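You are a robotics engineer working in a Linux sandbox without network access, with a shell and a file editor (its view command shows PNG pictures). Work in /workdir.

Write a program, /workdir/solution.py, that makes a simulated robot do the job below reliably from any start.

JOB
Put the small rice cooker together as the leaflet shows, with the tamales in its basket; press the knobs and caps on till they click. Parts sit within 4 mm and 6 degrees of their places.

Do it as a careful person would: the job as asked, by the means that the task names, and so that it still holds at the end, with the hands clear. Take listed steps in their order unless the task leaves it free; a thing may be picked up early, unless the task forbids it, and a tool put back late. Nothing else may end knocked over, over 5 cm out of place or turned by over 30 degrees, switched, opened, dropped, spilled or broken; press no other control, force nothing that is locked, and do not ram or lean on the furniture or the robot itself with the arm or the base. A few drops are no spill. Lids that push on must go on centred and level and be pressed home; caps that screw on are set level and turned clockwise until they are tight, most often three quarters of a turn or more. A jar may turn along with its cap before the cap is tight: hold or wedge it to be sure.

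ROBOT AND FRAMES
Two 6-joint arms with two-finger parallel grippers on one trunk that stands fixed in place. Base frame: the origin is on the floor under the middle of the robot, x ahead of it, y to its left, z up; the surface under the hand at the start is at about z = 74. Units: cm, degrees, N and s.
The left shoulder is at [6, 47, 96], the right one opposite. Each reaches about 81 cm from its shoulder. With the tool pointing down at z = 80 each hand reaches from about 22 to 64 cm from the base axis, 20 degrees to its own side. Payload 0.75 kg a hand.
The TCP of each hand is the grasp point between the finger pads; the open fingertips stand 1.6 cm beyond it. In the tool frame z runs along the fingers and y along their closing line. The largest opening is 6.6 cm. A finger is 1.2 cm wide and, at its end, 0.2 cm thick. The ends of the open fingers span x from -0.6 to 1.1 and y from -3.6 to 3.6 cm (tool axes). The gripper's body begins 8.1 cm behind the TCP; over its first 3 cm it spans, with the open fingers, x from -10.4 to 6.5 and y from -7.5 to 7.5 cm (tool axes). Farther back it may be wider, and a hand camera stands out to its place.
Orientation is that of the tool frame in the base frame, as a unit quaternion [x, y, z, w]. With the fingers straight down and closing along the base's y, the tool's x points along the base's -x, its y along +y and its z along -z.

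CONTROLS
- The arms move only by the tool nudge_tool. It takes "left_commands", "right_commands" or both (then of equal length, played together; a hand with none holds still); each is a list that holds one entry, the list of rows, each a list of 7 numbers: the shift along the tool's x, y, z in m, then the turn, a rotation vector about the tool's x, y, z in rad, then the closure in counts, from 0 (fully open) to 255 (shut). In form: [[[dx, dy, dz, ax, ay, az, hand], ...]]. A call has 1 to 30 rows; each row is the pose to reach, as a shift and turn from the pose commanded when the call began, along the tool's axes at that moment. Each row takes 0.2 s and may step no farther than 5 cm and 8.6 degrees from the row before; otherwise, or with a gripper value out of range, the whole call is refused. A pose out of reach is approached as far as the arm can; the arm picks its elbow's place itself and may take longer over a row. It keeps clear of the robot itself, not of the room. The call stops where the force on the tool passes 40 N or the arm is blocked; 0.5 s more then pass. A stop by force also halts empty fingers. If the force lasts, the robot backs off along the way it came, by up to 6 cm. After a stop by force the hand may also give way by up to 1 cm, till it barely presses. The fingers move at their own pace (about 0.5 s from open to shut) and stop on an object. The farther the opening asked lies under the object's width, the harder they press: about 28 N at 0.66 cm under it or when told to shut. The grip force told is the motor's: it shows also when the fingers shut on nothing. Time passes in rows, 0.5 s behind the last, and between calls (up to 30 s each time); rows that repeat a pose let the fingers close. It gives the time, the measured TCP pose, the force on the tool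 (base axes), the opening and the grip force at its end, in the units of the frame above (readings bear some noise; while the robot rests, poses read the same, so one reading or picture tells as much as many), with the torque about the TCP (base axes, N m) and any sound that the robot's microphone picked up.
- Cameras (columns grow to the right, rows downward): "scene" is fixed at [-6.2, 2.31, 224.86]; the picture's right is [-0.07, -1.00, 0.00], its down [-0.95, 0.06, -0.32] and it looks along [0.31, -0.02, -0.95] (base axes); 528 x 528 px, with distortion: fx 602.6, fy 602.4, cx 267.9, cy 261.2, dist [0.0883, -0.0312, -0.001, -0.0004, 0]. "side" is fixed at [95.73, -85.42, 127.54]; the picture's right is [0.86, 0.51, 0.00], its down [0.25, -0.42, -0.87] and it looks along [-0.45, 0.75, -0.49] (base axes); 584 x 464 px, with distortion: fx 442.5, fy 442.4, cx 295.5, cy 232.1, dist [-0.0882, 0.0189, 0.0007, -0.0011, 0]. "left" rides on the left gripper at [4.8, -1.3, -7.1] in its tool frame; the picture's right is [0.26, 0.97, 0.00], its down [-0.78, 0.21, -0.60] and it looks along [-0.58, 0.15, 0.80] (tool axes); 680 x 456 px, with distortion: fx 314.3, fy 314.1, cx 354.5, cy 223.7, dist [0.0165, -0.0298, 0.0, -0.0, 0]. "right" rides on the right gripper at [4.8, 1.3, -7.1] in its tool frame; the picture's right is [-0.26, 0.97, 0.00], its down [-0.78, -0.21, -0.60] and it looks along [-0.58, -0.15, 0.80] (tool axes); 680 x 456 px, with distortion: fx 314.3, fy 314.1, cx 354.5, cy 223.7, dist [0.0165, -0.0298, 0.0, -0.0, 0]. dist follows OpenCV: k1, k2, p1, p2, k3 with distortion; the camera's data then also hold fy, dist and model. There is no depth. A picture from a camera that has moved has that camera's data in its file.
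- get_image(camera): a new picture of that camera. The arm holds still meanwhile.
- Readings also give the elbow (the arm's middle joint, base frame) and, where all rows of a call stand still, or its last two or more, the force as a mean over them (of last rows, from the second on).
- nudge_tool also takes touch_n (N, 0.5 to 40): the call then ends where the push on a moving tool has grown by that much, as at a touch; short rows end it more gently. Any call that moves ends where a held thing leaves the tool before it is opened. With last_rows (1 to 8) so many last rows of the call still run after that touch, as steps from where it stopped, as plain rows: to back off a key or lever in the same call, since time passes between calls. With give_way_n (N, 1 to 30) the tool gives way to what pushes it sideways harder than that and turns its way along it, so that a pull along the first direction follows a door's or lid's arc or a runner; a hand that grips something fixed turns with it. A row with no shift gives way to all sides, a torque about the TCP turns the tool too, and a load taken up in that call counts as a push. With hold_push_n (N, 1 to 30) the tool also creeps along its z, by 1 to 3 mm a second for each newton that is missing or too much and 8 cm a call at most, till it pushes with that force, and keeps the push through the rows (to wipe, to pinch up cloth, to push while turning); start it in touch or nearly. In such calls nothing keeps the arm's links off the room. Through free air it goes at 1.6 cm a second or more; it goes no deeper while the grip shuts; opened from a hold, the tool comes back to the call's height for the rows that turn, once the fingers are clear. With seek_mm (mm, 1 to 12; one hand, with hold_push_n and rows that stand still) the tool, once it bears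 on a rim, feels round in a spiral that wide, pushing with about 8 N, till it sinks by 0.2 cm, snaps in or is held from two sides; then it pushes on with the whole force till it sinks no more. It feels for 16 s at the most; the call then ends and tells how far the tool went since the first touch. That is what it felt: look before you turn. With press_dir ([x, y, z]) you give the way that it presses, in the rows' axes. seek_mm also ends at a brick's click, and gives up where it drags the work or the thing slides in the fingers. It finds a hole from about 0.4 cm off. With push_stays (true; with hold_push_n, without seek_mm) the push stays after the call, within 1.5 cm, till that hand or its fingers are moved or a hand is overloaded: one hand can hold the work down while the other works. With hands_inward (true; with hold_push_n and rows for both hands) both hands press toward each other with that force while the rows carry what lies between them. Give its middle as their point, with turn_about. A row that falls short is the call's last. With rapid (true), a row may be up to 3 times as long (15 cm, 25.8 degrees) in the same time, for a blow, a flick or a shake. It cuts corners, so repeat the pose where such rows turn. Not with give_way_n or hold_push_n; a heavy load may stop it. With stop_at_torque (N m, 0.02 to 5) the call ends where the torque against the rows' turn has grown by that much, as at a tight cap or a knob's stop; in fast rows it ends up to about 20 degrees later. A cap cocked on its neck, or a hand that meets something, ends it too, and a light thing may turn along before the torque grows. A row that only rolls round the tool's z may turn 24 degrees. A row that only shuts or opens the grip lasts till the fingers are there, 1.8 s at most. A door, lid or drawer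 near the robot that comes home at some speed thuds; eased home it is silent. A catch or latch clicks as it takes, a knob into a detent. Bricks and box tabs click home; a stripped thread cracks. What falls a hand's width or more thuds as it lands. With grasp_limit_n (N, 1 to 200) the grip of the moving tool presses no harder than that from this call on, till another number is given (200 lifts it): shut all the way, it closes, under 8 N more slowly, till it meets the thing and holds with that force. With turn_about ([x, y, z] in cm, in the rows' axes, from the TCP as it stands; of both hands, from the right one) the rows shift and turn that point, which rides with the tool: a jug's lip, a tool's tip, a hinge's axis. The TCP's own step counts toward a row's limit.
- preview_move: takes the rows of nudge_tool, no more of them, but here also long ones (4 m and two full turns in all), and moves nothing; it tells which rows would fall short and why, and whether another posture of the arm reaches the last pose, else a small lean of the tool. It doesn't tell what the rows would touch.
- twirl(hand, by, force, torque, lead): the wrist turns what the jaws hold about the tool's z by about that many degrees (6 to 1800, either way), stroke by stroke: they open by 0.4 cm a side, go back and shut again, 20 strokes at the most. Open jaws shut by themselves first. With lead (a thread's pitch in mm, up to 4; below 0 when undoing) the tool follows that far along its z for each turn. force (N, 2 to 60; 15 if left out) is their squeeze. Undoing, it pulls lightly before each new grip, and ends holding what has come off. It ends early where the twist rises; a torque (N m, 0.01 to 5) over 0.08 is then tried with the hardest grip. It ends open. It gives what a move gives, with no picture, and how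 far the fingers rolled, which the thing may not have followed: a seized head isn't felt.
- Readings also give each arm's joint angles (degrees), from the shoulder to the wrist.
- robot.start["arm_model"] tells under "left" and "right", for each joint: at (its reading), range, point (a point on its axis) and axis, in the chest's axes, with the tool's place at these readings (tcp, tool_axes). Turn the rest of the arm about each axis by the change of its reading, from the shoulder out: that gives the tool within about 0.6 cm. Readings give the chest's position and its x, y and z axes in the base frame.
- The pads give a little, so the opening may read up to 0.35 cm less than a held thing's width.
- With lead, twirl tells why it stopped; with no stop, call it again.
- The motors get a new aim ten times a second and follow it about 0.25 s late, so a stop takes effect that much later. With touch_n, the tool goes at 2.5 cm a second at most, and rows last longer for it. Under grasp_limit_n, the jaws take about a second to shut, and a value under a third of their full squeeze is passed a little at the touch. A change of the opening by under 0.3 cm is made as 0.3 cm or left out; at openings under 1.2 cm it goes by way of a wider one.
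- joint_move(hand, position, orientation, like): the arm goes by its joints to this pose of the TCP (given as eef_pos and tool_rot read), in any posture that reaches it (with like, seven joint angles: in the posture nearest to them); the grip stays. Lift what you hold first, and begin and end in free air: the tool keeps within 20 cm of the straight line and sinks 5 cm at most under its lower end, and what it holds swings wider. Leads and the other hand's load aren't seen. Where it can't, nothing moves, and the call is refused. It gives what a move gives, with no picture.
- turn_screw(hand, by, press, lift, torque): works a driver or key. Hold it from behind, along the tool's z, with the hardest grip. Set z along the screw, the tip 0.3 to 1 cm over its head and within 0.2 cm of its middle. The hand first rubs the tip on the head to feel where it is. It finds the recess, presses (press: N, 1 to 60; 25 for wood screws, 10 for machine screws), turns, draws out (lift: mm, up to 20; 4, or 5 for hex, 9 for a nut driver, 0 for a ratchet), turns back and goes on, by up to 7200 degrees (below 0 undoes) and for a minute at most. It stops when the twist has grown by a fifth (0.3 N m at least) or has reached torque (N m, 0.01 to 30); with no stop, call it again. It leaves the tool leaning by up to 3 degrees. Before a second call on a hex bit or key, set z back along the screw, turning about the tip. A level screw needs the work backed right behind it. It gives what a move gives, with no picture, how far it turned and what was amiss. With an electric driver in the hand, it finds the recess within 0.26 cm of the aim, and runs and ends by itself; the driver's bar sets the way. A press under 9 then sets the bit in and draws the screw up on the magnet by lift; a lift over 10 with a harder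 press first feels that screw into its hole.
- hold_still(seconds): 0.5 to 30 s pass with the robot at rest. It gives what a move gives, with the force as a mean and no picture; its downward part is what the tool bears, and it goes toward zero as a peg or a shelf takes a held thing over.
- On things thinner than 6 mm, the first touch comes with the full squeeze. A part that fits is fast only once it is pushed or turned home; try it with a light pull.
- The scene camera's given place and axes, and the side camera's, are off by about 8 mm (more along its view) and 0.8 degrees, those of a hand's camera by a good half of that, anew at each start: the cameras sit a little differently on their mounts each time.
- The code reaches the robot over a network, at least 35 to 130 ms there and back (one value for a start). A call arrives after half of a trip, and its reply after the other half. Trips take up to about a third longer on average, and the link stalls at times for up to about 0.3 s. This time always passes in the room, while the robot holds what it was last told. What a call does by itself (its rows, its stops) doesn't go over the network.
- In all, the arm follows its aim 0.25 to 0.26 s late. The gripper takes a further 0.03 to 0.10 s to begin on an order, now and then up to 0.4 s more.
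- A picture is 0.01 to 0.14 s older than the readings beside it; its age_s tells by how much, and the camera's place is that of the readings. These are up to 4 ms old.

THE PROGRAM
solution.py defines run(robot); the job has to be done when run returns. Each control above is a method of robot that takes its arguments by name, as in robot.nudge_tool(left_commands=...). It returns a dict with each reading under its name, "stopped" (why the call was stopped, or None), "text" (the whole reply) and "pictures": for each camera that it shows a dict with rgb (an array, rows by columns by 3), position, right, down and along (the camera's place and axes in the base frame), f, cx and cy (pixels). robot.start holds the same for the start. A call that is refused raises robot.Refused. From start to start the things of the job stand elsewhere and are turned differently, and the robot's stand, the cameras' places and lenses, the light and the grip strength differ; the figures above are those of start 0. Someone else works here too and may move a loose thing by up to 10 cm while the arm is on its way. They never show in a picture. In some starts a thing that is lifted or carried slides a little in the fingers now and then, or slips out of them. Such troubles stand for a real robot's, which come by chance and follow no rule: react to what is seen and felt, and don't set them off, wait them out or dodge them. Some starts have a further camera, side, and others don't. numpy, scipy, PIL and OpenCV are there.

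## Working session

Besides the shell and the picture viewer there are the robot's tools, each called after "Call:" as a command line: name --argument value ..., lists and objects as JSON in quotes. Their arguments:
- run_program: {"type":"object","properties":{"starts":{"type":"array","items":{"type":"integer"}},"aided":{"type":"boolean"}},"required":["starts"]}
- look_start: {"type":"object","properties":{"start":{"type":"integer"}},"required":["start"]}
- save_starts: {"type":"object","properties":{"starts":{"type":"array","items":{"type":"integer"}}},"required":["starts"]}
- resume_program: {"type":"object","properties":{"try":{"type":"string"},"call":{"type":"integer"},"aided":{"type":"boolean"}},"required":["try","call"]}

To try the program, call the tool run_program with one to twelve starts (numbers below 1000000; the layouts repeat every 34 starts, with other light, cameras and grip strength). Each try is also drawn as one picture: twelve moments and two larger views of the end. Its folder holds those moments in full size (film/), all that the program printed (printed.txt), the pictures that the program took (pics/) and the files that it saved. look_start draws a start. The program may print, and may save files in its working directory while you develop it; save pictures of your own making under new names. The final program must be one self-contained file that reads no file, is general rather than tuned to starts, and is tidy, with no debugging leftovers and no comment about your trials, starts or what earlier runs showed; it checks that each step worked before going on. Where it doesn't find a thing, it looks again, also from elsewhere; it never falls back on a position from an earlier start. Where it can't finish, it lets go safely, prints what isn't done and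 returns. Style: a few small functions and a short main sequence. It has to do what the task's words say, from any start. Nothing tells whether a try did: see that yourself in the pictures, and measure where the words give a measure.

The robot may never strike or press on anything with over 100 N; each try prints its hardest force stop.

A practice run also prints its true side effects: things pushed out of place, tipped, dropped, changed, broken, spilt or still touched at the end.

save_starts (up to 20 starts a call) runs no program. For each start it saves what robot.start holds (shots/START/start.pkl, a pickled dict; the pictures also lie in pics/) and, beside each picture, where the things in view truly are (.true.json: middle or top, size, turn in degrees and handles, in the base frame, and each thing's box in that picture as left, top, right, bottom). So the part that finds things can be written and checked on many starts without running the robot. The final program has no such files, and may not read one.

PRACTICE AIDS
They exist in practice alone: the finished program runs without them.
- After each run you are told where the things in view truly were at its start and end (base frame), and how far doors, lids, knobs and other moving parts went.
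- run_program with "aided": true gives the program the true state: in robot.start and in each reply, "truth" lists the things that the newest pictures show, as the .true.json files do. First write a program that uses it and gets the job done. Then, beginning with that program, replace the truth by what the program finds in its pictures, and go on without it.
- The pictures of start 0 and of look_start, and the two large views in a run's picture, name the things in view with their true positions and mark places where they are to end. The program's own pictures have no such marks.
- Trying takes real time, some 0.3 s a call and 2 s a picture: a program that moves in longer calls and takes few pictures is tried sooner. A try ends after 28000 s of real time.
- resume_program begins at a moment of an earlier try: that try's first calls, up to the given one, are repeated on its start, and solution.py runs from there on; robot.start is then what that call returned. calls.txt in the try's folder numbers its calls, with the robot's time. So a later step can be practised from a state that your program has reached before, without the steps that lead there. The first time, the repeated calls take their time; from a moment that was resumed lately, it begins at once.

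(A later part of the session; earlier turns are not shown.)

```bash
cd /workdir; cat src/d_belief.py src/e_arm.py
```

```text
# ---------------------------------------------------------------- what is where, and how surely

class Node:
    """A pose relative to a parent node, or to the base frame."""

    def __init__(self, local, parent=None):
        self.local, self.parent = local, parent

    @property
    def pose(self):
        return self.parent.pose @ self.local if self.parent else self.local

    def rides_on(self, node):
        return self is node or bool(self.parent and self.parent.rides_on(node))

    def motions(self):
        """The twists, in the parent's axes, that go with the node's six unknowns."""
        return np.eye(6)

    def correct(self, step):
        self.local = twisted(self.local, step)


class Thing(Node):
    def __init__(self, name, local, parent=None, shape=None):
        super().__init__(local, parent)
        self.name, self.shape = name, shape or SHAPES[name]
        self.step, self.placings, self.clicked, self.failures = None, 0, False, []


class Belief:
    """A Kalman filter over nodes, fed by fitting outlines to the edges in pictures."""

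    def __init__(self):
        self.slots, self.cov, self.random = {}, np.zeros((0, 0)), np.random.default_rng(0)

    def doubt(self, node, deviations, keep=0.0):
        """Makes the node as uncertain as told; `keep` is the share of the old error that stays."""
        if node not in self.slots:
            self.slots[node] = slice(len(self.cov), len(self.cov) + 6)
            self.cov = np.pad(self.cov, (0, 6))
        slot = self.slots[node]
        self.cov[slot] *= keep
        self.cov[:, slot] *= keep
        self.cov[slot, slot] += np.diag(np.square(deviations))
        return node

    def save(self):
        return self.cov.copy(), [(node, dict(vars(node))) for node in self.slots]

    def restore(self, saved):
        self.cov = saved[0].copy()
        for node, state in saved[1]:
            vars(node).update(state)

    def correct(self, step):
        for node, slot in self.slots.items():
            node.correct(step[slot])

    def jacobian(self, node):
        """How the node twists about the base frame's origin for each unknown."""
        result = np.zeros((6, len(self.cov)))
        while node:
            if node in self.slots:
                own = np.kron(np.eye(2), node.parent.pose[:3, :3] if node.parent else np.eye(3)) @ node.motions()
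                own[:3] += np.cross(node.pose[:3, 3], own[3:].T).T
                result[:, self.slots[node]] = own
            node = node.parent
        return result

    def pixel_jacobian(self, view, thing, points, normals):
        """How far the thing's points move along the pixel normals for each unknown."""
        pixels = view.project(points)
        slope = np.stack([np.sum((view.project(points + 0.01 * d) - pixels) * normals, 1) for d in np.eye(3)], 1) / 0.01
        return np.hstack([slope, np.cross(points, slope)]) @ (self.jacobian(thing) - self.jacobian(view.camera))

    def update(self, jacobian, residual, deviations):
        spreads = jacobian @ self.cov @ jacobian.T + np.diag(np.square(deviations))
        gain = np.linalg.solve(spreads, jacobian @ self.cov).T
        self.correct(gain @ residual)
        self.cov = self.cov - gain @ spreads @ gain.T

    def level(self, node, height):
        """Takes in that the node stands level on its parent, at this height."""
        residual = np.array([height - node.local[2, 3], node.local[1, 2], -node.local[0, 2]])
        self.update(np.eye(len(self.cov))[self.slots[node]][2:5], residual, spread(0.03, 0.15)[2:5])

    def follow(self, views):
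        for view in views:
            if view.camera in self.slots:
                view.pose = view.camera.pose

    def lock(self, view, thing, others):
        """Looks for the thing as widely as it is uncertain, and moves the belief there."""
        self.follow([view])
        points, pixels, normals, weight = view.outline(thing, others)
        if len(points) > 15:
            jacobian = self.pixel_jacobian(view, thing, np.tile(points.mean(0), (2, 1)), np.eye(2))
            reach = min(3 * np.linalg.eigvalsh(jacobian @ self.cov @ jacobian.T).max() ** 0.5, 110)
            if reach > 6:
                self.update(jacobian, view.best_shift(pixels, normals, weight, reach), [1 + 0.04 * reach] * 2)
                self.follow([view])

    def measure(self, views, things, others, reach):
        """For all outline samples: their jacobian, their weight, and the edges (offsets, strengths) within reach."""
        self.follow(views)
        rows = []
        for view, thing in itertools.product(views, things):
            points, pixels, normals, weight = view.outline(thing, others)
            if len(points) > 3:
                scale = view.focal[0] / np.linalg.norm(points - view.pose[:3, 3], axis=1)
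                weight = weight / (1 + weight.sum() / 100) / (1 + (scale / 20) ** 2)
                rows.append((self.pixel_jacobian(view, thing, points, normals), weight, *view.peaks(pixels, normals, reach)))
        return [np.concatenate(column) for column in zip(*rows)]

    def grope(self, views, things, others, reach=30):
        """The step, of very many within the doubt, that lays most of the things' outlines on edges."""
        found = self.measure(views, things, others, reach)
        if not found:
            return 0.0
        jacobian, weight, _, strength = found
        root = np.linalg.cholesky(self.cov)
        left, sizes, right = np.linalg.svd(jacobian @ root, full_matrices=False)
        ways, rows = (left * sizes)[:, :12], np.arange(len(weight))
        nearby = np.lib.stride_tricks.sliding_window_view(np.pad(strength ** 2, ((0, 0), (10, 10))), 19, 1)
        trials = 1.2 * self.random.normal(size=(6000, ways.shape[1]))
        for width in (4, 3, 2.3, 1.8, 1.4, 1.2):
            profile = (nearby * np.exp(-0.5 * np.square(np.arange(-9, 10) / width))).max(2)
            cells = np.rint(trials @ ways.T).astype(int).clip(-reach - 1, reach + 1) + reach + 1
            score = 400 * profile[rows, cells] @ weight / (weight.sum() + 10) - 0.5 * np.sum(trials ** 2, 1)
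            best = trials[np.argsort(-score)[:200]]
            jitter = np.minimum(0.35 * width / (ways.std(0) + 1e-6), 0.5) * self.random.normal(size=(15, *best.shape))
            trials = np.vstack([best, *(best + jitter)])
        return root @ right[:12].T @ best[0]

    def fit(self, views, things, others, reaches=(6, 3, 2), moved=0.0):
        """Lays the things' outlines on the edges that lie within reach (pixels) of them, after a first step."""
        prior = information = np.linalg.inv(self.cov)
        moved = moved + np.zeros(len(prior))
        self.correct(moved)
        for reach in reaches:
            found = self.measure(views, things, others, reach)
            if not found:
                break
            jacobian, weight, offsets, strength = found
            step = np.zeros(len(prior))
            for width in reach * np.array([0.5, 0.45, 0.4, 0.35, 0.3, 0.27]):
                likely = strength * np.exp(-0.5 * ((offsets - (jacobian @ step)[:, None]) / width) ** 2)
                total = likely.sum(1) + 1e-9
                trust = weight * total / (total + 0.15) / (2 * width ** 2 + 2)
                information = (jacobian.T * trust) @ jacobian + prior
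                pull = jacobian.T @ (trust * (likely * offsets).sum(1) / total) - prior @ moved
                step = np.linalg.solve(information, pull)
            self.correct(step)
            moved += step
        self.cov = np.linalg.inv(information)
        self.follow(views)
# ---------------------------------------------------------------- arms

UPPER_ARM, FOREARM, HAND = 30.59, 30.0, 20.0
JOINT_AXES = (EZ, EY, EY, EZ, EY, EZ)
JOINT_RANGE = np.array([[-170, -85, 12, -171, 12, -171], [170, 81, 162, 171, 124, 171]])
STIFFNESS = np.array([160, 240, 300, 55, 110, 50])  # N m per rad
WIDEST = 6.59
PAD = np.array([0.35, 0, 1.0])


def links(q):
    """The frames of the six joints and of the tool, relative to the shoulder, for stacks of joint angles."""
    frames = [np.eye(4)]
    for i, (axis, length) in enumerate(zip(JOINT_AXES, (0, 0, UPPER_ARM, FOREARM, 0, 0))):
        frames.append(frames[-1] @ frame(length * EZ, turn(axis, q[..., i])))
    return frames[1:] + [frames[-1] @ frame(HAND * EZ)]


def joint_angles(tool):
    """The elbow-up joint angles for stacks of tool poses relative to the shoulder; NaN beyond reach."""
    wrist = tool[..., :3, 3] - HAND * tool[..., :3, 2]
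    span = np.linalg.norm(wrist, axis=-1)
    span = np.where((span < UPPER_ARM + FOREARM) & (span > 5), span, np.nan)
    lift = np.degrees(np.arccos((UPPER_ARM ** 2 + span ** 2 - FOREARM ** 2) / (2 * UPPER_ARM * span)))
    elbow = np.degrees(np.arccos((span ** 2 - UPPER_ARM ** 2 - FOREARM ** 2) / (2 * UPPER_ARM * FOREARM)))
    waist, shoulder = heading(wrist), angle(wrist, EZ) - lift
    hand = turn(EY, -shoulder - elbow) @ turn(EZ, -waist) @ tool[..., :3, :3]
    return np.stack([waist, shoulder, elbow, heading(hand[..., 2]), angle(hand[..., 2], EZ),
                     heading(hand[..., 2, :] * [-1, 1, 1])], -1)


def pointing(azimuth, tilt, roll=0.0):
    """A tool rotation whose fingers lean from straight down toward the azimuth, the camera beneath them."""
    return turn(EZ, azimuth) @ turn(EY, np.subtract(180, tilt)) @ turn(EZ, roll)


def lead(q, drift):
    """How far the command has to lead each joint against its sag, and its friction in the way it drifts."""
    out = UPPER_ARM * np.sin(np.radians(q[1])) + FOREARM * np.sin(np.radians(q[1] + q[2]))
    sag = np.array([0, 0.044 * out - 0.7, 0.45, 0, 0.3, 0])
    friction = np.array([0.14, 0.023 * out, 0.35, 0.25, 0.25, 0.2])
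    return friction * drift - sag


def hand_balls(opening, side):
    """Rows of x, y, z and radius that cover the hand in the tool frame, with some room round its bulky parts."""
    balls = [(5.5, -1.45 * side, -7.8, 1.75), (4.3, -side, -10.2, 2)] + [(0, 0, z, 3.8) for z in (-12.5, -15, -18)]
    balls += [(x, y, -9, 1.8) for x in (-0.7, 0.7) for y in np.linspace(-6.4, 6.4, 7)]
    balls += [(x, y, z, 2.2) for x in (-9, -6.5) for y in (-1, 1) for z in (-11, -13)]
    for finger in (1, -1):
        balls += [(x, finger * (opening / 2 + 1.5), z, 1.25) for x in (-1.4, 1.4) for z in (-4.6, -6.6)]
        for up in (0.1, 0.7, 1.5, 2.4, 3.5, 4.8):
            radius = 0.1 + 0.167 * up
            balls += [(x, finger * (opening / 2 + 0.1 + 0.263 * up), 1.64 - up, radius + 0.04 * up)
                      for x in (radius - 0.12 - 0.355 * up, 0.88 + 0.204 * up - radius)]
    return np.array(balls)


class Joints(Node):
    """The way from shoulder to tool; its unknowns are the offsets of the joints' readings."""

    def __init__(self, parent):
        self.parent, self.read, self.offsets = parent, np.zeros(6), np.zeros(6)

    @property
    def local(self):
        return links(self.read + self.offsets)[-1]

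    def motions(self):
        *joints, tool = links(self.read + self.offsets)
        axes = [joint[:3, :3] @ axis for joint, axis in zip(joints, JOINT_AXES)]
        return np.array([np.r_[np.cross(a, tool[:3, 3] - joint[:3, 3]), a] for joint, a in zip(joints, axes)]).T

    def correct(self, step):
        self.offsets = self.offsets + np.degrees(step)


class Arm:
    """One arm with its hand and camera. Poses are true ones; joint angles are as the motors read them."""

    def __init__(self, robot, belief, name):
        self.robot, self.belief, self.name, self.side = robot, belief, name, 1 if name == "left" else -1
        self.shoulder = frame(np.add(robot.start["chest position"], (6, 47 * self.side, 0)))
        self.base = belief.doubt(Node(self.shoulder), spread(0.9, (0.25, 0.25, 0.01)))
        self.joints = belief.doubt(Joints(self.base), np.radians([1.2, 1.2, 1.5, 3, 3, 3]))
        self.tool = belief.doubt(Node(np.eye(4), self.joints), spread(0.1, 0.25))
        self.pinch = belief.doubt(Node(frame(PAD), self.tool), spread(0.1, 1))
        self.drift, self.bias, self.grip, self.reply = np.zeros(6), np.zeros(6), 0, robot.start
        self.partner, self.held, self.grasp, self.clicked = None, None, None, False
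        self.joints.read = self.arrived = joint_angles(inv(self.shoulder) @ self.read_pose())
        mount = inv(self.read_pose()) @ camera_pose(robot.start["pictures"][name])
        self.camera = belief.doubt(Node(mount, self.tool), spread(0.5, 0.3))

    def reading(self, what):
        return self.reply[f"{self.name}_{what}"]

    def read_pose(self):
        return frame(self.reading("eef_pos"), Rotation.from_quat(self.reading("tool_rot")).as_matrix())

    @property
    def q(self):
        return self.joints.read

    def stand(self, q):
        """Takes note of new joint angles; the small error that the arm's model leaves fades as it moves."""
        keep = np.exp(-np.abs(q - self.q) @ [1, 1, 1, 0.4, 0.4, 0.3] / 60)
        self.joints.read = q
        self.tool.local = twisted(np.eye(4), keep * twist_between(np.eye(4), self.tool.local))
        self.belief.doubt(self.tool, spread(0.1, 0.25) * np.sqrt(1.01 - keep ** 2), keep)

    def solve(self, poses):
        return joint_angles(inv(self.base.pose) @ poses @ inv(self.tool.local)) - self.joints.offsets

    def pose_at(self, q):
        return self.base.pose @ links(q + self.joints.offsets)[-1] @ self.tool.local

    def balls(self, q, opening):
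        """Centres and radii of balls that cover the arm, for stacks of joint angles."""
        frames, hand = links(q + self.joints.offsets), hand_balls(opening, self.side)
        shoulder, elbow, wrist, tool = (self.base.pose @ frames[i] for i in (1, 2, 4, 6))
        steps = np.linspace(0, 1, 8)[:, None]
        limbs = [a[..., None, :3, 3] * (1 - steps) + b[..., None, :3, 3] * steps for a, b in ((shoulder, elbow), (elbow, wrist))]
        return np.concatenate([apply(tool @ self.tool.local, hand[:, :3]), *limbs], -2), np.r_[hand[:, 3], [6] * 8, [4.5] * 8]

    def send(self, poses, **options):
        """One call through command poses that are given relative to the present command."""
        rows = [[*(pose[:3, 3] / 100), *Rotation.from_matrix(pose[:3, :3]).as_rotvec(), self.grip] for pose in poses]
        reply = self.robot.nudge_tool(**{f"{self.name}_commands": [np.array(rows, float).tolist()]}, **options)
        for arm in (self, self.partner):
            arm.reply = reply
            q = joint_angles(inv(arm.shoulder) @ arm.read_pose())
            if not np.isnan(q).any():
                arm.stand(q)
        self.arrived = self.q
        self.clicked |= any(sound in str(self.reply.get("heard")) for sound in ("snap", "click"))
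        if self.reply.get("heard"):  # DBG
            note("heard", self.reply["heard"])  # DBG
        if self.reply["stopped"]:
            self.drift, self.bias = np.zeros(6), np.zeros(6)
            raise Trouble(f"the {self.name} arm was stopped: {self.reply['stopped']}")

    def command(self, commands, pace):
        """Moves the command through these joint angles, the first being the present ones."""
        poses = links(evenly(np.array(commands), pace))[-1]
        for first in range(0, len(poses) - 1, 29):
            part = inv(poses[first]) @ poses[first + 1:first + 30]
            self.send([*part, part[-1]])

    def go(self, path, pace=1.0):
        """Goes through the joint angles of the path, leading each joint by its friction."""
        commands = [self.arrived + lead(self.arrived, self.drift)]
        for before, q in zip([self.q, *path], path):
            self.drift = np.clip(self.drift + (q - before) / 0.04, -1, 1)
            commands += [before + lead(before, self.drift), q + lead(q, self.drift)]
        self.command(commands, pace)

    def push(self, force):
        """Bends the soft joints so that the pads press straight down with this force on what bears them."""
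        motions = self.joints.motions()
        lever = motions[:3] + np.cross(motions[3:].T, self.joints.local[:3, :3] @ PAD).T
        before, self.bias = self.bias, np.degrees(-force * lever[2] / 100 / STIFFNESS)
        self.command([self.q + before, self.q + self.bias], 0.35)

    def line(self, goal):
        """The joint angles along a straight way to a pose."""
        start = self.tool.pose
        twist = twist_between(start, goal)
        count = int(np.linalg.norm(twist * [1, 1, 1, 15, 15, 15])) + 1
        path = self.solve(np.array([twisted(start, twist * (i + 1) / count) for i in range(count)]))
        if not np.all((path > JOINT_RANGE[0] - 4) & (path < JOINT_RANGE[1] + 3)):
            raise Trouble(f"the {self.name} arm cannot reach there")
        return path

    def move(self, goal, pace=0.35):
        self.go(self.line(goal), pace)

    def lag(self, goal):
        """From where the pads would be at the goal to where they are."""
        return apply(self.tool.pose, PAD) - apply(goal, PAD)

    def set_fingers(self, opening, **options):
        self.grip = float(np.clip(255 * (1 - opening / WIDEST), 0, 255))
        for _ in range(3):
            with contextlib.suppress(Trouble):
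                return self.send([np.eye(4)] * 2, **options)

    @property
    def opening(self):
        return self.reading("opening")


def evenly(path, pace):
    """Joint angles along the path, a row apart, with a soft start and end."""
    path = np.concatenate([np.linspace(a, b, 6, endpoint=False) for a, b in zip(path, path[1:])] + [path[-1:]])
    poses = links(path)[-1]
    shift = np.linalg.norm(np.diff(poses[:, :3, 3], axis=0), axis=1)
    swing = Rotation.from_matrix((inv(poses[:-1]) @ poses[1:])[:, :3, :3]).magnitude()
    way = np.r_[0, np.cumsum(np.maximum(shift / 4.0, np.degrees(swing) / 7.5) / pace + 1e-9)]
    speed = np.convolve(np.ones(int(way[-1]) + 1), np.ones(1 if way[-1] < 1 else 3))
    marks = np.r_[0, np.cumsum(speed)] / speed.sum() * way[-1]
    return np.stack([np.interp(marks, way, joint) for joint in path.T], 1)
```

```bash
cd /workdir; cat src/f_find.py src/g_plan.py
```

```text
# ---------------------------------------------------------------- finding things

# mean and deviation of lightness, redness and blueness (see View.colours)
WHITE = (0.40, -0.17, 0.23), (0.22, 0.10, 0.10)
GREY = (0.17, -0.16, 0.26), (0.20, 0.09, 0.10)
BLACK = (-1.15, -0.13, 0.28), (0.40, 0.15, 0.20)
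GREEN = (-0.45, -0.60, -0.32), (0.45, 0.18, 0.18)
BLUE = (-0.20, -0.50, 0.62), (0.45, 0.17, 0.20)
RED = (-0.60, 0.85, 0.00), (0.45, 0.35, 0.25)
ORANGE = (-0.30, 0.45, -0.55), (0.40, 0.20, 0.25)
MAIZE = (0.08, -0.02, -0.17), (0.32, 0.07, 0.08)
BARE = (-0.10, 0.00, -0.05), (0.60, 0.12, 0.15)

# Half length and half width from above, height, and the least turn after which it looks the same (0: round).
Kind = namedtuple("Kind", "colour length width height period")
KINDS = {
    "body": Kind(WHITE, 9.2, 9.2, 11.5, 360), "basket": Kind(GREEN, 8.3, 8.3, 5.0, 180),
    "pot": Kind(BLACK, 7.5, 7.5, 9.4, 0), "outer lid": Kind(WHITE, 8.9, 8.9, 2.4, 360),
    "inner lid": Kind(GREY, 8.4, 8.4, 1.0, 0), "drip cup": Kind(BLUE, 2.3, 2.3, 4.8, 0),
    "vent cap": Kind(GREEN, 1.45, 1.45, 1.7, 0), "button cap": Kind(ORANGE, 1.05, 1.05, 1.6, 0),
    "float valve": Kind(RED, 0.8, 0.8, 2.7, 0), "paddle holder": Kind(BLACK, 2.0, 2.0, 6.1, 0),
    "lid knob": Kind(BLACK, 1.9, 1.9, 2.2, 0), "paddle": Kind(GREY, 0.9, 0.9, 17.0, 180),
    "timer knob": Kind(GREY, 1.35, 1.35, 1.8, 0), "tamale": Kind(MAIZE, 3.9, 1.3, 2.2, 180),
    "leaflet": Kind(WHITE, 21, 21, 30, 360),
    "paddle socket": Kind(BLACK, 0.9, 0.9, 3.45, 0), "valve socket": Kind(BLACK, 0.5, 0.5, 1.0, 0),
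}
BIG = ("body", "basket", "pot", "outer lid", "inner lid")
TOP_HEAVY = ("paddle", "float valve")
FIXTURES = ("leaflet", "paddle socket", "valve socket")
WHOLE_TABLE = (22, -68), (84, 68)

# A way to rest on the table: the pose over the middle of its footprint, that footprint at some heights,
# the turns that have to be tried, and how likely it is.
Stance = namedtuple("Stance", "pose length width heights yaws odds")


def stances(name):
    kind = KINDS[name]
    if name == "leaflet":
        return [Stance(frame(rotation=turn(EY, 28.6)), 0, 0, [10], np.arange(-15, 16, 5), 1.0)]
    heights = np.arange(kind.height - 0.2, 1.5, -3.5) if name.startswith("paddle") else [kind.height - 0.2]
    yaws = np.arange(0, kind.period + 1e-3, 4 if name in BIG else 12)
    standing = Stance(np.eye(4), kind.length, kind.width, heights, yaws, 1.0)
    on_side = frame((-kind.height / 2, 0, kind.width), turn(EY, 90) @ turn(EZ, 90))
    lying = Stance(on_side, kind.height / 2, kind.width, [1.5 * kind.width], np.arange(0, 360, 15), 0.9)
    return [standing] if name in (*BIG, *FIXTURES, "tamale") else [standing, lying]


def oblong(stance):
    return stance.length > stance.width + 1


def likeness(colours, name):
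    mean, deviation = np.float32(KINDS[name].colour if name in KINDS else BARE)
    return np.exp(-0.5 * np.square((colours - mean) / deviation).sum(-1))


def colour_maps(views, masks, name, grid, heights):
    """For each place of the grid: how much the views see the thing's colour at these heights, and how much they see."""
    sums = 0.0
    for view, mask in zip(views, masks):
        layers = np.float32(np.dstack([mask * likeness(view.colours, name), mask]))
        sharpness = np.minimum(view.focal[0] / np.linalg.norm(grid - view.pose[:3, 3], axis=2) / 8, 1) ** 2
        for height in heights:
            pixels = view.project(grid + height * EZ)
            sums += sample(layers, pixels) * (sharpness * view.shows(pixels) / len(heights) / len(views))[..., None]
    return np.float32(sums)


def contrast(maps, stance, yaw, cell, wall):
    """How much more of the colour lies on the footprint than just round it, wherever it is laid."""
    reach = int((max(stance.length, stance.width) + 1.5) / cell)
    x, y = (np.dstack(np.mgrid[-reach:reach + 1, -reach:reach + 1][::-1] * cell) @ turn(EZ, yaw)[:2, :2]).transpose(2, 0, 1)
    outside = np.hypot((np.abs(x) - abs(stance.length - stance.width)).clip(0), y) - stance.width
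    inner, outer = (cv2.filter2D(maps, -1, np.float32(zone / zone.sum()))
                    for zone in ((outside < 0) & (outside > -wall), (outside > 0.3) & (outside < 1.4)))
    return inner[..., 0] / (inner[..., 1] + 0.02) - 0.8 * outer[..., 0] / (outer[..., 1] + 0.005)


def coloured_places(name, stance, views, masks, area):
    """The places whose colours look most like the thing."""
    cell = 0.6 if name in BIG else 0.35
    grid = table_grid(cell, *area)
    maps = colour_maps(views, masks, name, grid, stance.heights)
    yaws = np.arange(0, 180, 10 if oblong(stance) else 180)
    scores = np.array([contrast(maps, stance, yaw, cell, 1.5 if name == "body" else 99) for yaw in yaws])
    best = scores.max(0)
    for _ in range(3 if name in BIG else 10):
        spot = np.unravel_index(best.argmax(), best.shape)
        if best[spot] > max(0.03, 0.25 * scores.max()):
            for reverse in (0, 180) if oblong(stance) and stance.odds < 1 else (0,):
                yield upright(grid[spot], yaws[scores[:, spot[0], spot[1]].argmax()] + reverse)
        best[np.linalg.norm(grid - grid[spot], axis=2) < max(3, stance.length)] = 0


class Guess:
    """A thing put on trial at some place, with the views that show that place best."""

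    def __init__(self, name, stance, place, views, others):
        self.stance, self.anchor, self.large = stance, Node(place), name in BIG or name == "leaflet"
        self.thing, middle = Thing(name, stance.pose, self.anchor), place[:3, 3] + EZ * stance.heights[0] / 2
        self.views = sorted((view for view in views if view.shows(view.project(middle))),
                            key=lambda view: np.linalg.norm(view.pose[:3, 3] - middle) / view.focal[0])[:5]
        self.others = [other for other in others if np.linalg.norm(other.pose[:3, 3] - middle) < 25]
        self.score = self.slide(3.5 if self.large else 2.1, 21)

    def slide(self, reach, count):
        """Moves along the table to where the edges fit best, and tells how much speaks for that place."""
        steps = np.linspace(-reach, reach, count)
        slides = np.dstack([*np.meshgrid(steps, steps), np.zeros((count, count))]).reshape(-1, 3)
        score = np.zeros(len(slides))
        for view in self.views:
            points, pixels, normals, weight = (column[::2] for column in view.outline(self.thing, self.others))
            if len(points):
                rates = np.stack([view.project(points + d) - pixels for d in np.eye(3)], 1)
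                coarse = self.large and np.abs(rates[0]).max() > 5
                score += weight @ (view.edginess(pixels[:, None] + slides @ rates, normals, coarse)[0] - 0.2)
        score = cv2.GaussianBlur(score.reshape(count, count), (0, 0), 0.7)
        self.anchor.local = shifted(self.anchor.local, slides[score.argmax()])
        return score.max()

    def settle(self, reaches):
        belief = Belief()
        belief.doubt(self.anchor, spread((0.6, 0.6, 0.2), looseness(self.thing.name) / (1 if len(self.views) > 1 else 3)))
        seen = self.views, [self.thing], self.others
        belief.fit(*seen, reaches, 0.0 if self.large else belief.grope(*seen))

    def refine(self):
        self.settle((7, 4) if self.large else (4,))
        place, turns = self.anchor.local, []
        for yaw in [0] if oblong(self.stance) or self.thing.name == "leaflet" else self.stance.yaws:
            self.anchor.local = place @ upright((0, 0, 0), yaw)
            turns.append((self.slide(0, 1) if self.large else self.slide(1, 11), self.anchor.local))
        self.anchor.local = max(turns, key=lambda option: option[0])[1]
        self.settle((5, 3, 2))
        middle = apply(self.thing.pose, [[0, 0, min(KINDS[self.thing.name].height / 2, 3)]])
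        apart = all(other.shape.distance(apply(inv(other.pose), middle))[0] > 0 for other in self.others)
        seen = self.views, self.thing, self.others
        self.score = apart * self.stance.odds * agreement(*seen) - max(0.25 - tint(*seen), 0)
        return self


def agreement(views, thing, others):
    """The share of the thing's outline that lies on edges, over the views; little outline counts for less."""
    shares, amounts = np.array([view.support(thing, others) for view in views] + [(0, 8)]).T
    return shares @ amounts / amounts.sum()


def tint(views, thing, others):
    """How much of the thing's colour lies just inside its outline."""
    inside = []
    for view in views:
        points, pixels, normals, weight = view.outline(thing, others)
        depth = np.maximum(0.4 * view.focal[0] / np.linalg.norm(points - view.pose[:3, 3], axis=1), 2.5)
        if np.any(weight == 1):
            inside.extend(likeness(sample(view.colours, (pixels - depth[:, None] * normals)[weight == 1]), thing.name))
    return np.mean(inside) if inside else 0.0


def looseness(name):
    """How far a thing may tilt (degrees) where it lies on the edge of a mat, and how far it may be turned."""
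    return np.array([1, 1, 0]) * min(6, 9 / KINDS[name].length) + [0, 0, 10]


def find(name, views, others, area=WHOLE_TABLE, everywhere=False):
    """The best guess for a thing that is none of the others, and its score. Goes by colour, or tries everywhere."""
    masks = [view.without([apply(other.pose, hull) for other in others for hull in other.shape.hulls()], 2)
             for view in views]
    best, score = None, 0.0
    for stance in stances(name):
        if everywhere:
            spots = table_grid(7 if name in BIG or name == "leaflet" else 4, *area).reshape(-1, 3)
            places = [upright(spot, yaw) for spot in spots for yaw in (stance.yaws if name == "leaflet" else [0])]
        else:
            places = coloured_places(name, stance, views, masks, area)
        guesses = sorted((Guess(name, stance, place, views, others) for place in places), key=lambda guess: -guess.score)
        for guess in guesses[:4]:
            if guess.views and score < 0.52 and guess.refine().score > score:
                best, score = Thing(name, guess.thing.pose), guess.score
        if score >= 0.52 or everywhere:
            break
    return best, score


def find_mats(views, things):
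    """A map, in cm, of where no bare wood is; what the things hide is taken to be like its surroundings."""
    masks = [view.without([apply(t.pose, hull) for t in things for hull in t.shape.hulls()], 2) for view in views]
    maps = colour_maps(views, masks, "table", table_grid(1), [0])
    maps /= maps[..., 1:] + 0.005
    maps = cv2.GaussianBlur(maps, (0, 0), 0.7) + 0.05 * cv2.GaussianBlur(maps, (0, 0), 5)
    return maps[..., 0] < 0.35 * maps[..., 1]
# ---------------------------------------------------------------- planning

BACK_OFF = 5.0
ROUND = np.arange(0, 360, 10)

# Where the pads can take a part: points and their azimuths, the width there, and how much wider the fingers let go.
Hold = namedtuple("Hold", "points azimuths width room")
Move = namedtuple("Move", "cost arm grasp target final")


def round_hold(height, radius):
    return Hold(np.tile((0, 0, height), (len(ROUND), 1)), ROUND, 2 * radius, 1.6)


def wall_hold(height, radius, thickness):
    points = turn(EZ, ROUND) @ (radius, 0, height)
    return Hold(np.vstack([points, points]), np.r_[ROUND + 90, ROUND - 90], thickness, 2.2)


HOLDS = {
    "timer knob": round_hold(1.45, 1.35), "button cap": round_hold(1.38, 1.05), "vent cap": round_hold(1.4, 1.45),
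    "lid knob": round_hold(1.4, 1.9), "float valve": round_hold(2.35, 0.79), "drip cup": round_hold(4.35, 2.29),
    "paddle holder": round_hold(5.6, 1.99), "paddle": round_hold(8.0, 0.9), "inner lid": round_hold(2.6, 0.8),
    "outer lid": round_hold(3.55, 1.7), "pot": wall_hold(8.5, 7.4, 0.2), "basket": wall_hold(3.7, 8.245, 0.25),
    "body": wall_hold(9.8, 8.52, 1.4),
    "tamale": Hold(np.array([(x, 0, 1.7) for x in (0, -1, 1, -2, 2) * 2]), np.repeat([0, 180], 5), 2.7, 0.7),
}


@functools.cache
def grasps(name):
    """All tool poses, in the part's frame, in which it can be held, and how little each is liked."""
    hold, tilts = HOLDS[name], np.arange(-175, 180, 5)[:, None]
    poses = frame(hold.points, pointing(hold.azimuths, tilts)) @ frame(-PAD)
    costs = np.square((tilts - 20) / 70) + (name == "tamale") * 0.05 * np.square(hold.points[:, 0])
    return poses.reshape(-1, 4, 4), costs.ravel()


def gaps(centres, radii, things, floor=TABLE + 0.4):
    """For stacks of balls: the least distance, up to 3 cm, from the things, the table, the wall and the platform."""
    points, shape = centres.reshape(-1, 3), centres.shape[:-1]
    (x, y, z), radii = points.T, np.broadcast_to(radii, shape).ravel()
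    least = np.minimum(np.min([z - floor, 62.5 - y, np.maximum(x - 19.3, z - 83.5)], 0) - radii, 3)
    for thing in things:
        corners, reach = apply(thing.pose, thing.shape.corners), radii[:, None] + 3
        near = np.all((points > corners.min(0) - reach) & (points < corners.max(0) + reach), 1)
        if near.any():
            least[near] = np.minimum(least[near], thing.shape.distance(apply(inv(thing.pose), points[near])) - radii[near])
    return least.reshape(shape).min(-1)


def room_for(name, poses, things):
    """For a stack of poses: how far a part would stand from the things."""
    shape, points = SHAPES[name], np.vstack([apply(thing.pose, thing.shape.corners) for thing in things])
    points = points[np.linalg.norm(points[:, None] - poses[::12, :3, 3], axis=2).min(1) < 24]
    inward = [shape.distance(apply(inv(pose), points)).min(initial=3) for pose in poses]
    return np.minimum(inward, gaps(apply(poses, shape.corners), 0, things, 0))


def strain(q):
    """How awkward joint angles are; infinite where they cannot be reached."""
    spare = np.minimum(q - JOINT_RANGE[0], JOINT_RANGE[1] - q)
    cost = np.sum(np.square((1 - spare / (10, 6, 30, 50, 15, 40)).clip(0)), -1) + np.square((3.4 - q[..., 2] / 7).clip(0))
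    return np.where(np.all(spare > 0, -1), cost, np.inf)


def lowest(name, pose):
    return apply(pose, SHAPES[name].corners)[:, 2].min()


def grasp_costs(arm, name, pose, holds, rise, things):
    """For a part at a pose: the cost of each grasp, with room to lift the part and to back off."""
    tools = pose @ holds
    ways = [tools, shifted(tools, rise * EZ), tools @ frame(-2 * EZ), tools @ frame(-BACK_OFF * EZ)]
    cost, least = np.where(tools[:, 2, 2] < -0.2, 0.0, np.inf), np.full(len(tools), 3.0)
    for way in ways:
        ok = np.isfinite(cost)
        cost[ok] = np.maximum(cost[ok], strain(arm.solve(way[ok])))
    floor = min(lowest(name, pose), TABLE + 0.4)
    for way, part in zip(ways, (pose, shifted(pose, rise * EZ), pose, pose)):
        ok = np.isfinite(cost) & (least > 0.1)
        if ok.any():
            centres, radii = arm.balls(arm.solve(way[ok]), HOLDS[name].width + HOLDS[name].room)
            radii -= 0.2 * (radii < 0.3)
            least[ok] = np.minimum(least[ok], gaps(centres, radii, [*things, Thing(name, part)], floor))
    return np.where(least > 0.1, cost + (6 if name == "tamale" else 2) * np.square((1 - least / 0.7).clip(0)), np.inf)


def first_costs(arms, part, lift, things):
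    """For each arm the cost of taking the part up in each grasp; grasps like those that failed cost more."""
    holds, dislike = grasps(part.name)
    return [dislike + grasp_costs(arm, part.name, part.pose, holds, lift, things)
            + sum(1.5 * np.exp(-np.square(angle(holds[:, :3, 2], move.grasp[:3, 2]) / 25))
                  for move in part.failures if move.arm is arm) for arm in arms]


def best_move(arms, name, holds, first, targets, rise, things):
    """The cheapest way to one of the (pose, cost) targets, given each arm's cost for taking up each grasp."""
    best = Move(np.inf, None, None, None, True)
    for (target, extra), (arm, costs) in itertools.product(sorted(targets, key=lambda t: t[1]), zip(arms, first)):
        ok = np.flatnonzero(costs + extra < best.cost)
        if len(ok):
            total = costs[ok] + extra + grasp_costs(arm, name, target, holds[ok], rise, things)
            if total.min() < best.cost:
                best = Move(total.min(), arm, holds[ok[total.argmin()]], target, True)
    return best


def plan(arms, part, lift, targets, rise, things, rests):
    """The next move for a part: straight to a target or, where that is awkward, to a rest on the table."""
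    (holds, dislike), name = grasps(part.name), part.name
    first = first_costs(arms, part, lift, things)
    best = best_move(arms, name, holds, first, targets, rise, things)
    if best.cost < 3.0 + min(extra for _, extra in targets) or np.isinf(first).all():
        return best
    last = [dislike + np.min([extra + grasp_costs(arm, name, target, holds, rise, things) for target, extra in targets], 0)
            for arm in arms]
    for count, rest in enumerate(rests):
        onward = best_move(arms, name, holds, last, [(rest, 2.0)], 2, things).cost
        if onward < best.cost:
            move = best_move(arms, name, holds, first, [(rest, onward)], 2, things)
            best = move._replace(final=False) if move.cost < best.cost else best
        if best.cost < 2.5 + np.min(first) + np.min(last) + 0.01 * count:
            break
    return best


def route(arm, goal, clearance):
    """Joint angles by which the arm gets to those of the goal clear of everything, or None."""
    ends = np.array([arm.q, goal])
    poses, room = arm.pose_at(ends), clearance(ends)

    @functools.cache
    def margin(a, b):
        """The least clearance on a leg, leaving out where it is as tight as at the nearby end of the way."""
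        q = np.linspace(a, b, int(np.abs(np.subtract(a, b)) @ [1, 1, 0.8, 0.3, 0.4, 0.2] / 1.2) + 2)
        away, free = np.linalg.norm(arm.pose_at(q)[:, None, :3, 3] - poses[:, :3, 3], axis=2), clearance(q)
        return np.where(free > (room - 0.2 + 0.15 * away).min(1), 3, free).min()

    stops = []
    for pose in poses:
        inward = unit((arm.shoulder[:3, 3] - pose[:3, 3]) * [1, 1, 0])
        q = arm.solve(shifted(pose, np.array([up * EZ + back * inward for up in (3, 7, 12, 18, 25) for back in (0, 5, 12)])))
        stops.append([()] + [(tuple(stop),) for stop in q[np.isfinite(strain(q))]])
    ways = [(tuple(arm.q), *a, *b, tuple(goal)) for a, b in itertools.product(*stops)]
    ways.sort(key=lambda way: np.linalg.norm(np.diff(way, axis=0), axis=1).sum() + 8 * len(way))
    for least, way in itertools.product((1.8, 1.0, 0.3), ways):
        if all(margin(*way[i:][:2]) > least for i in (0, -2, len(way) // 2 - 1)):
            return np.array(way[1:])
```

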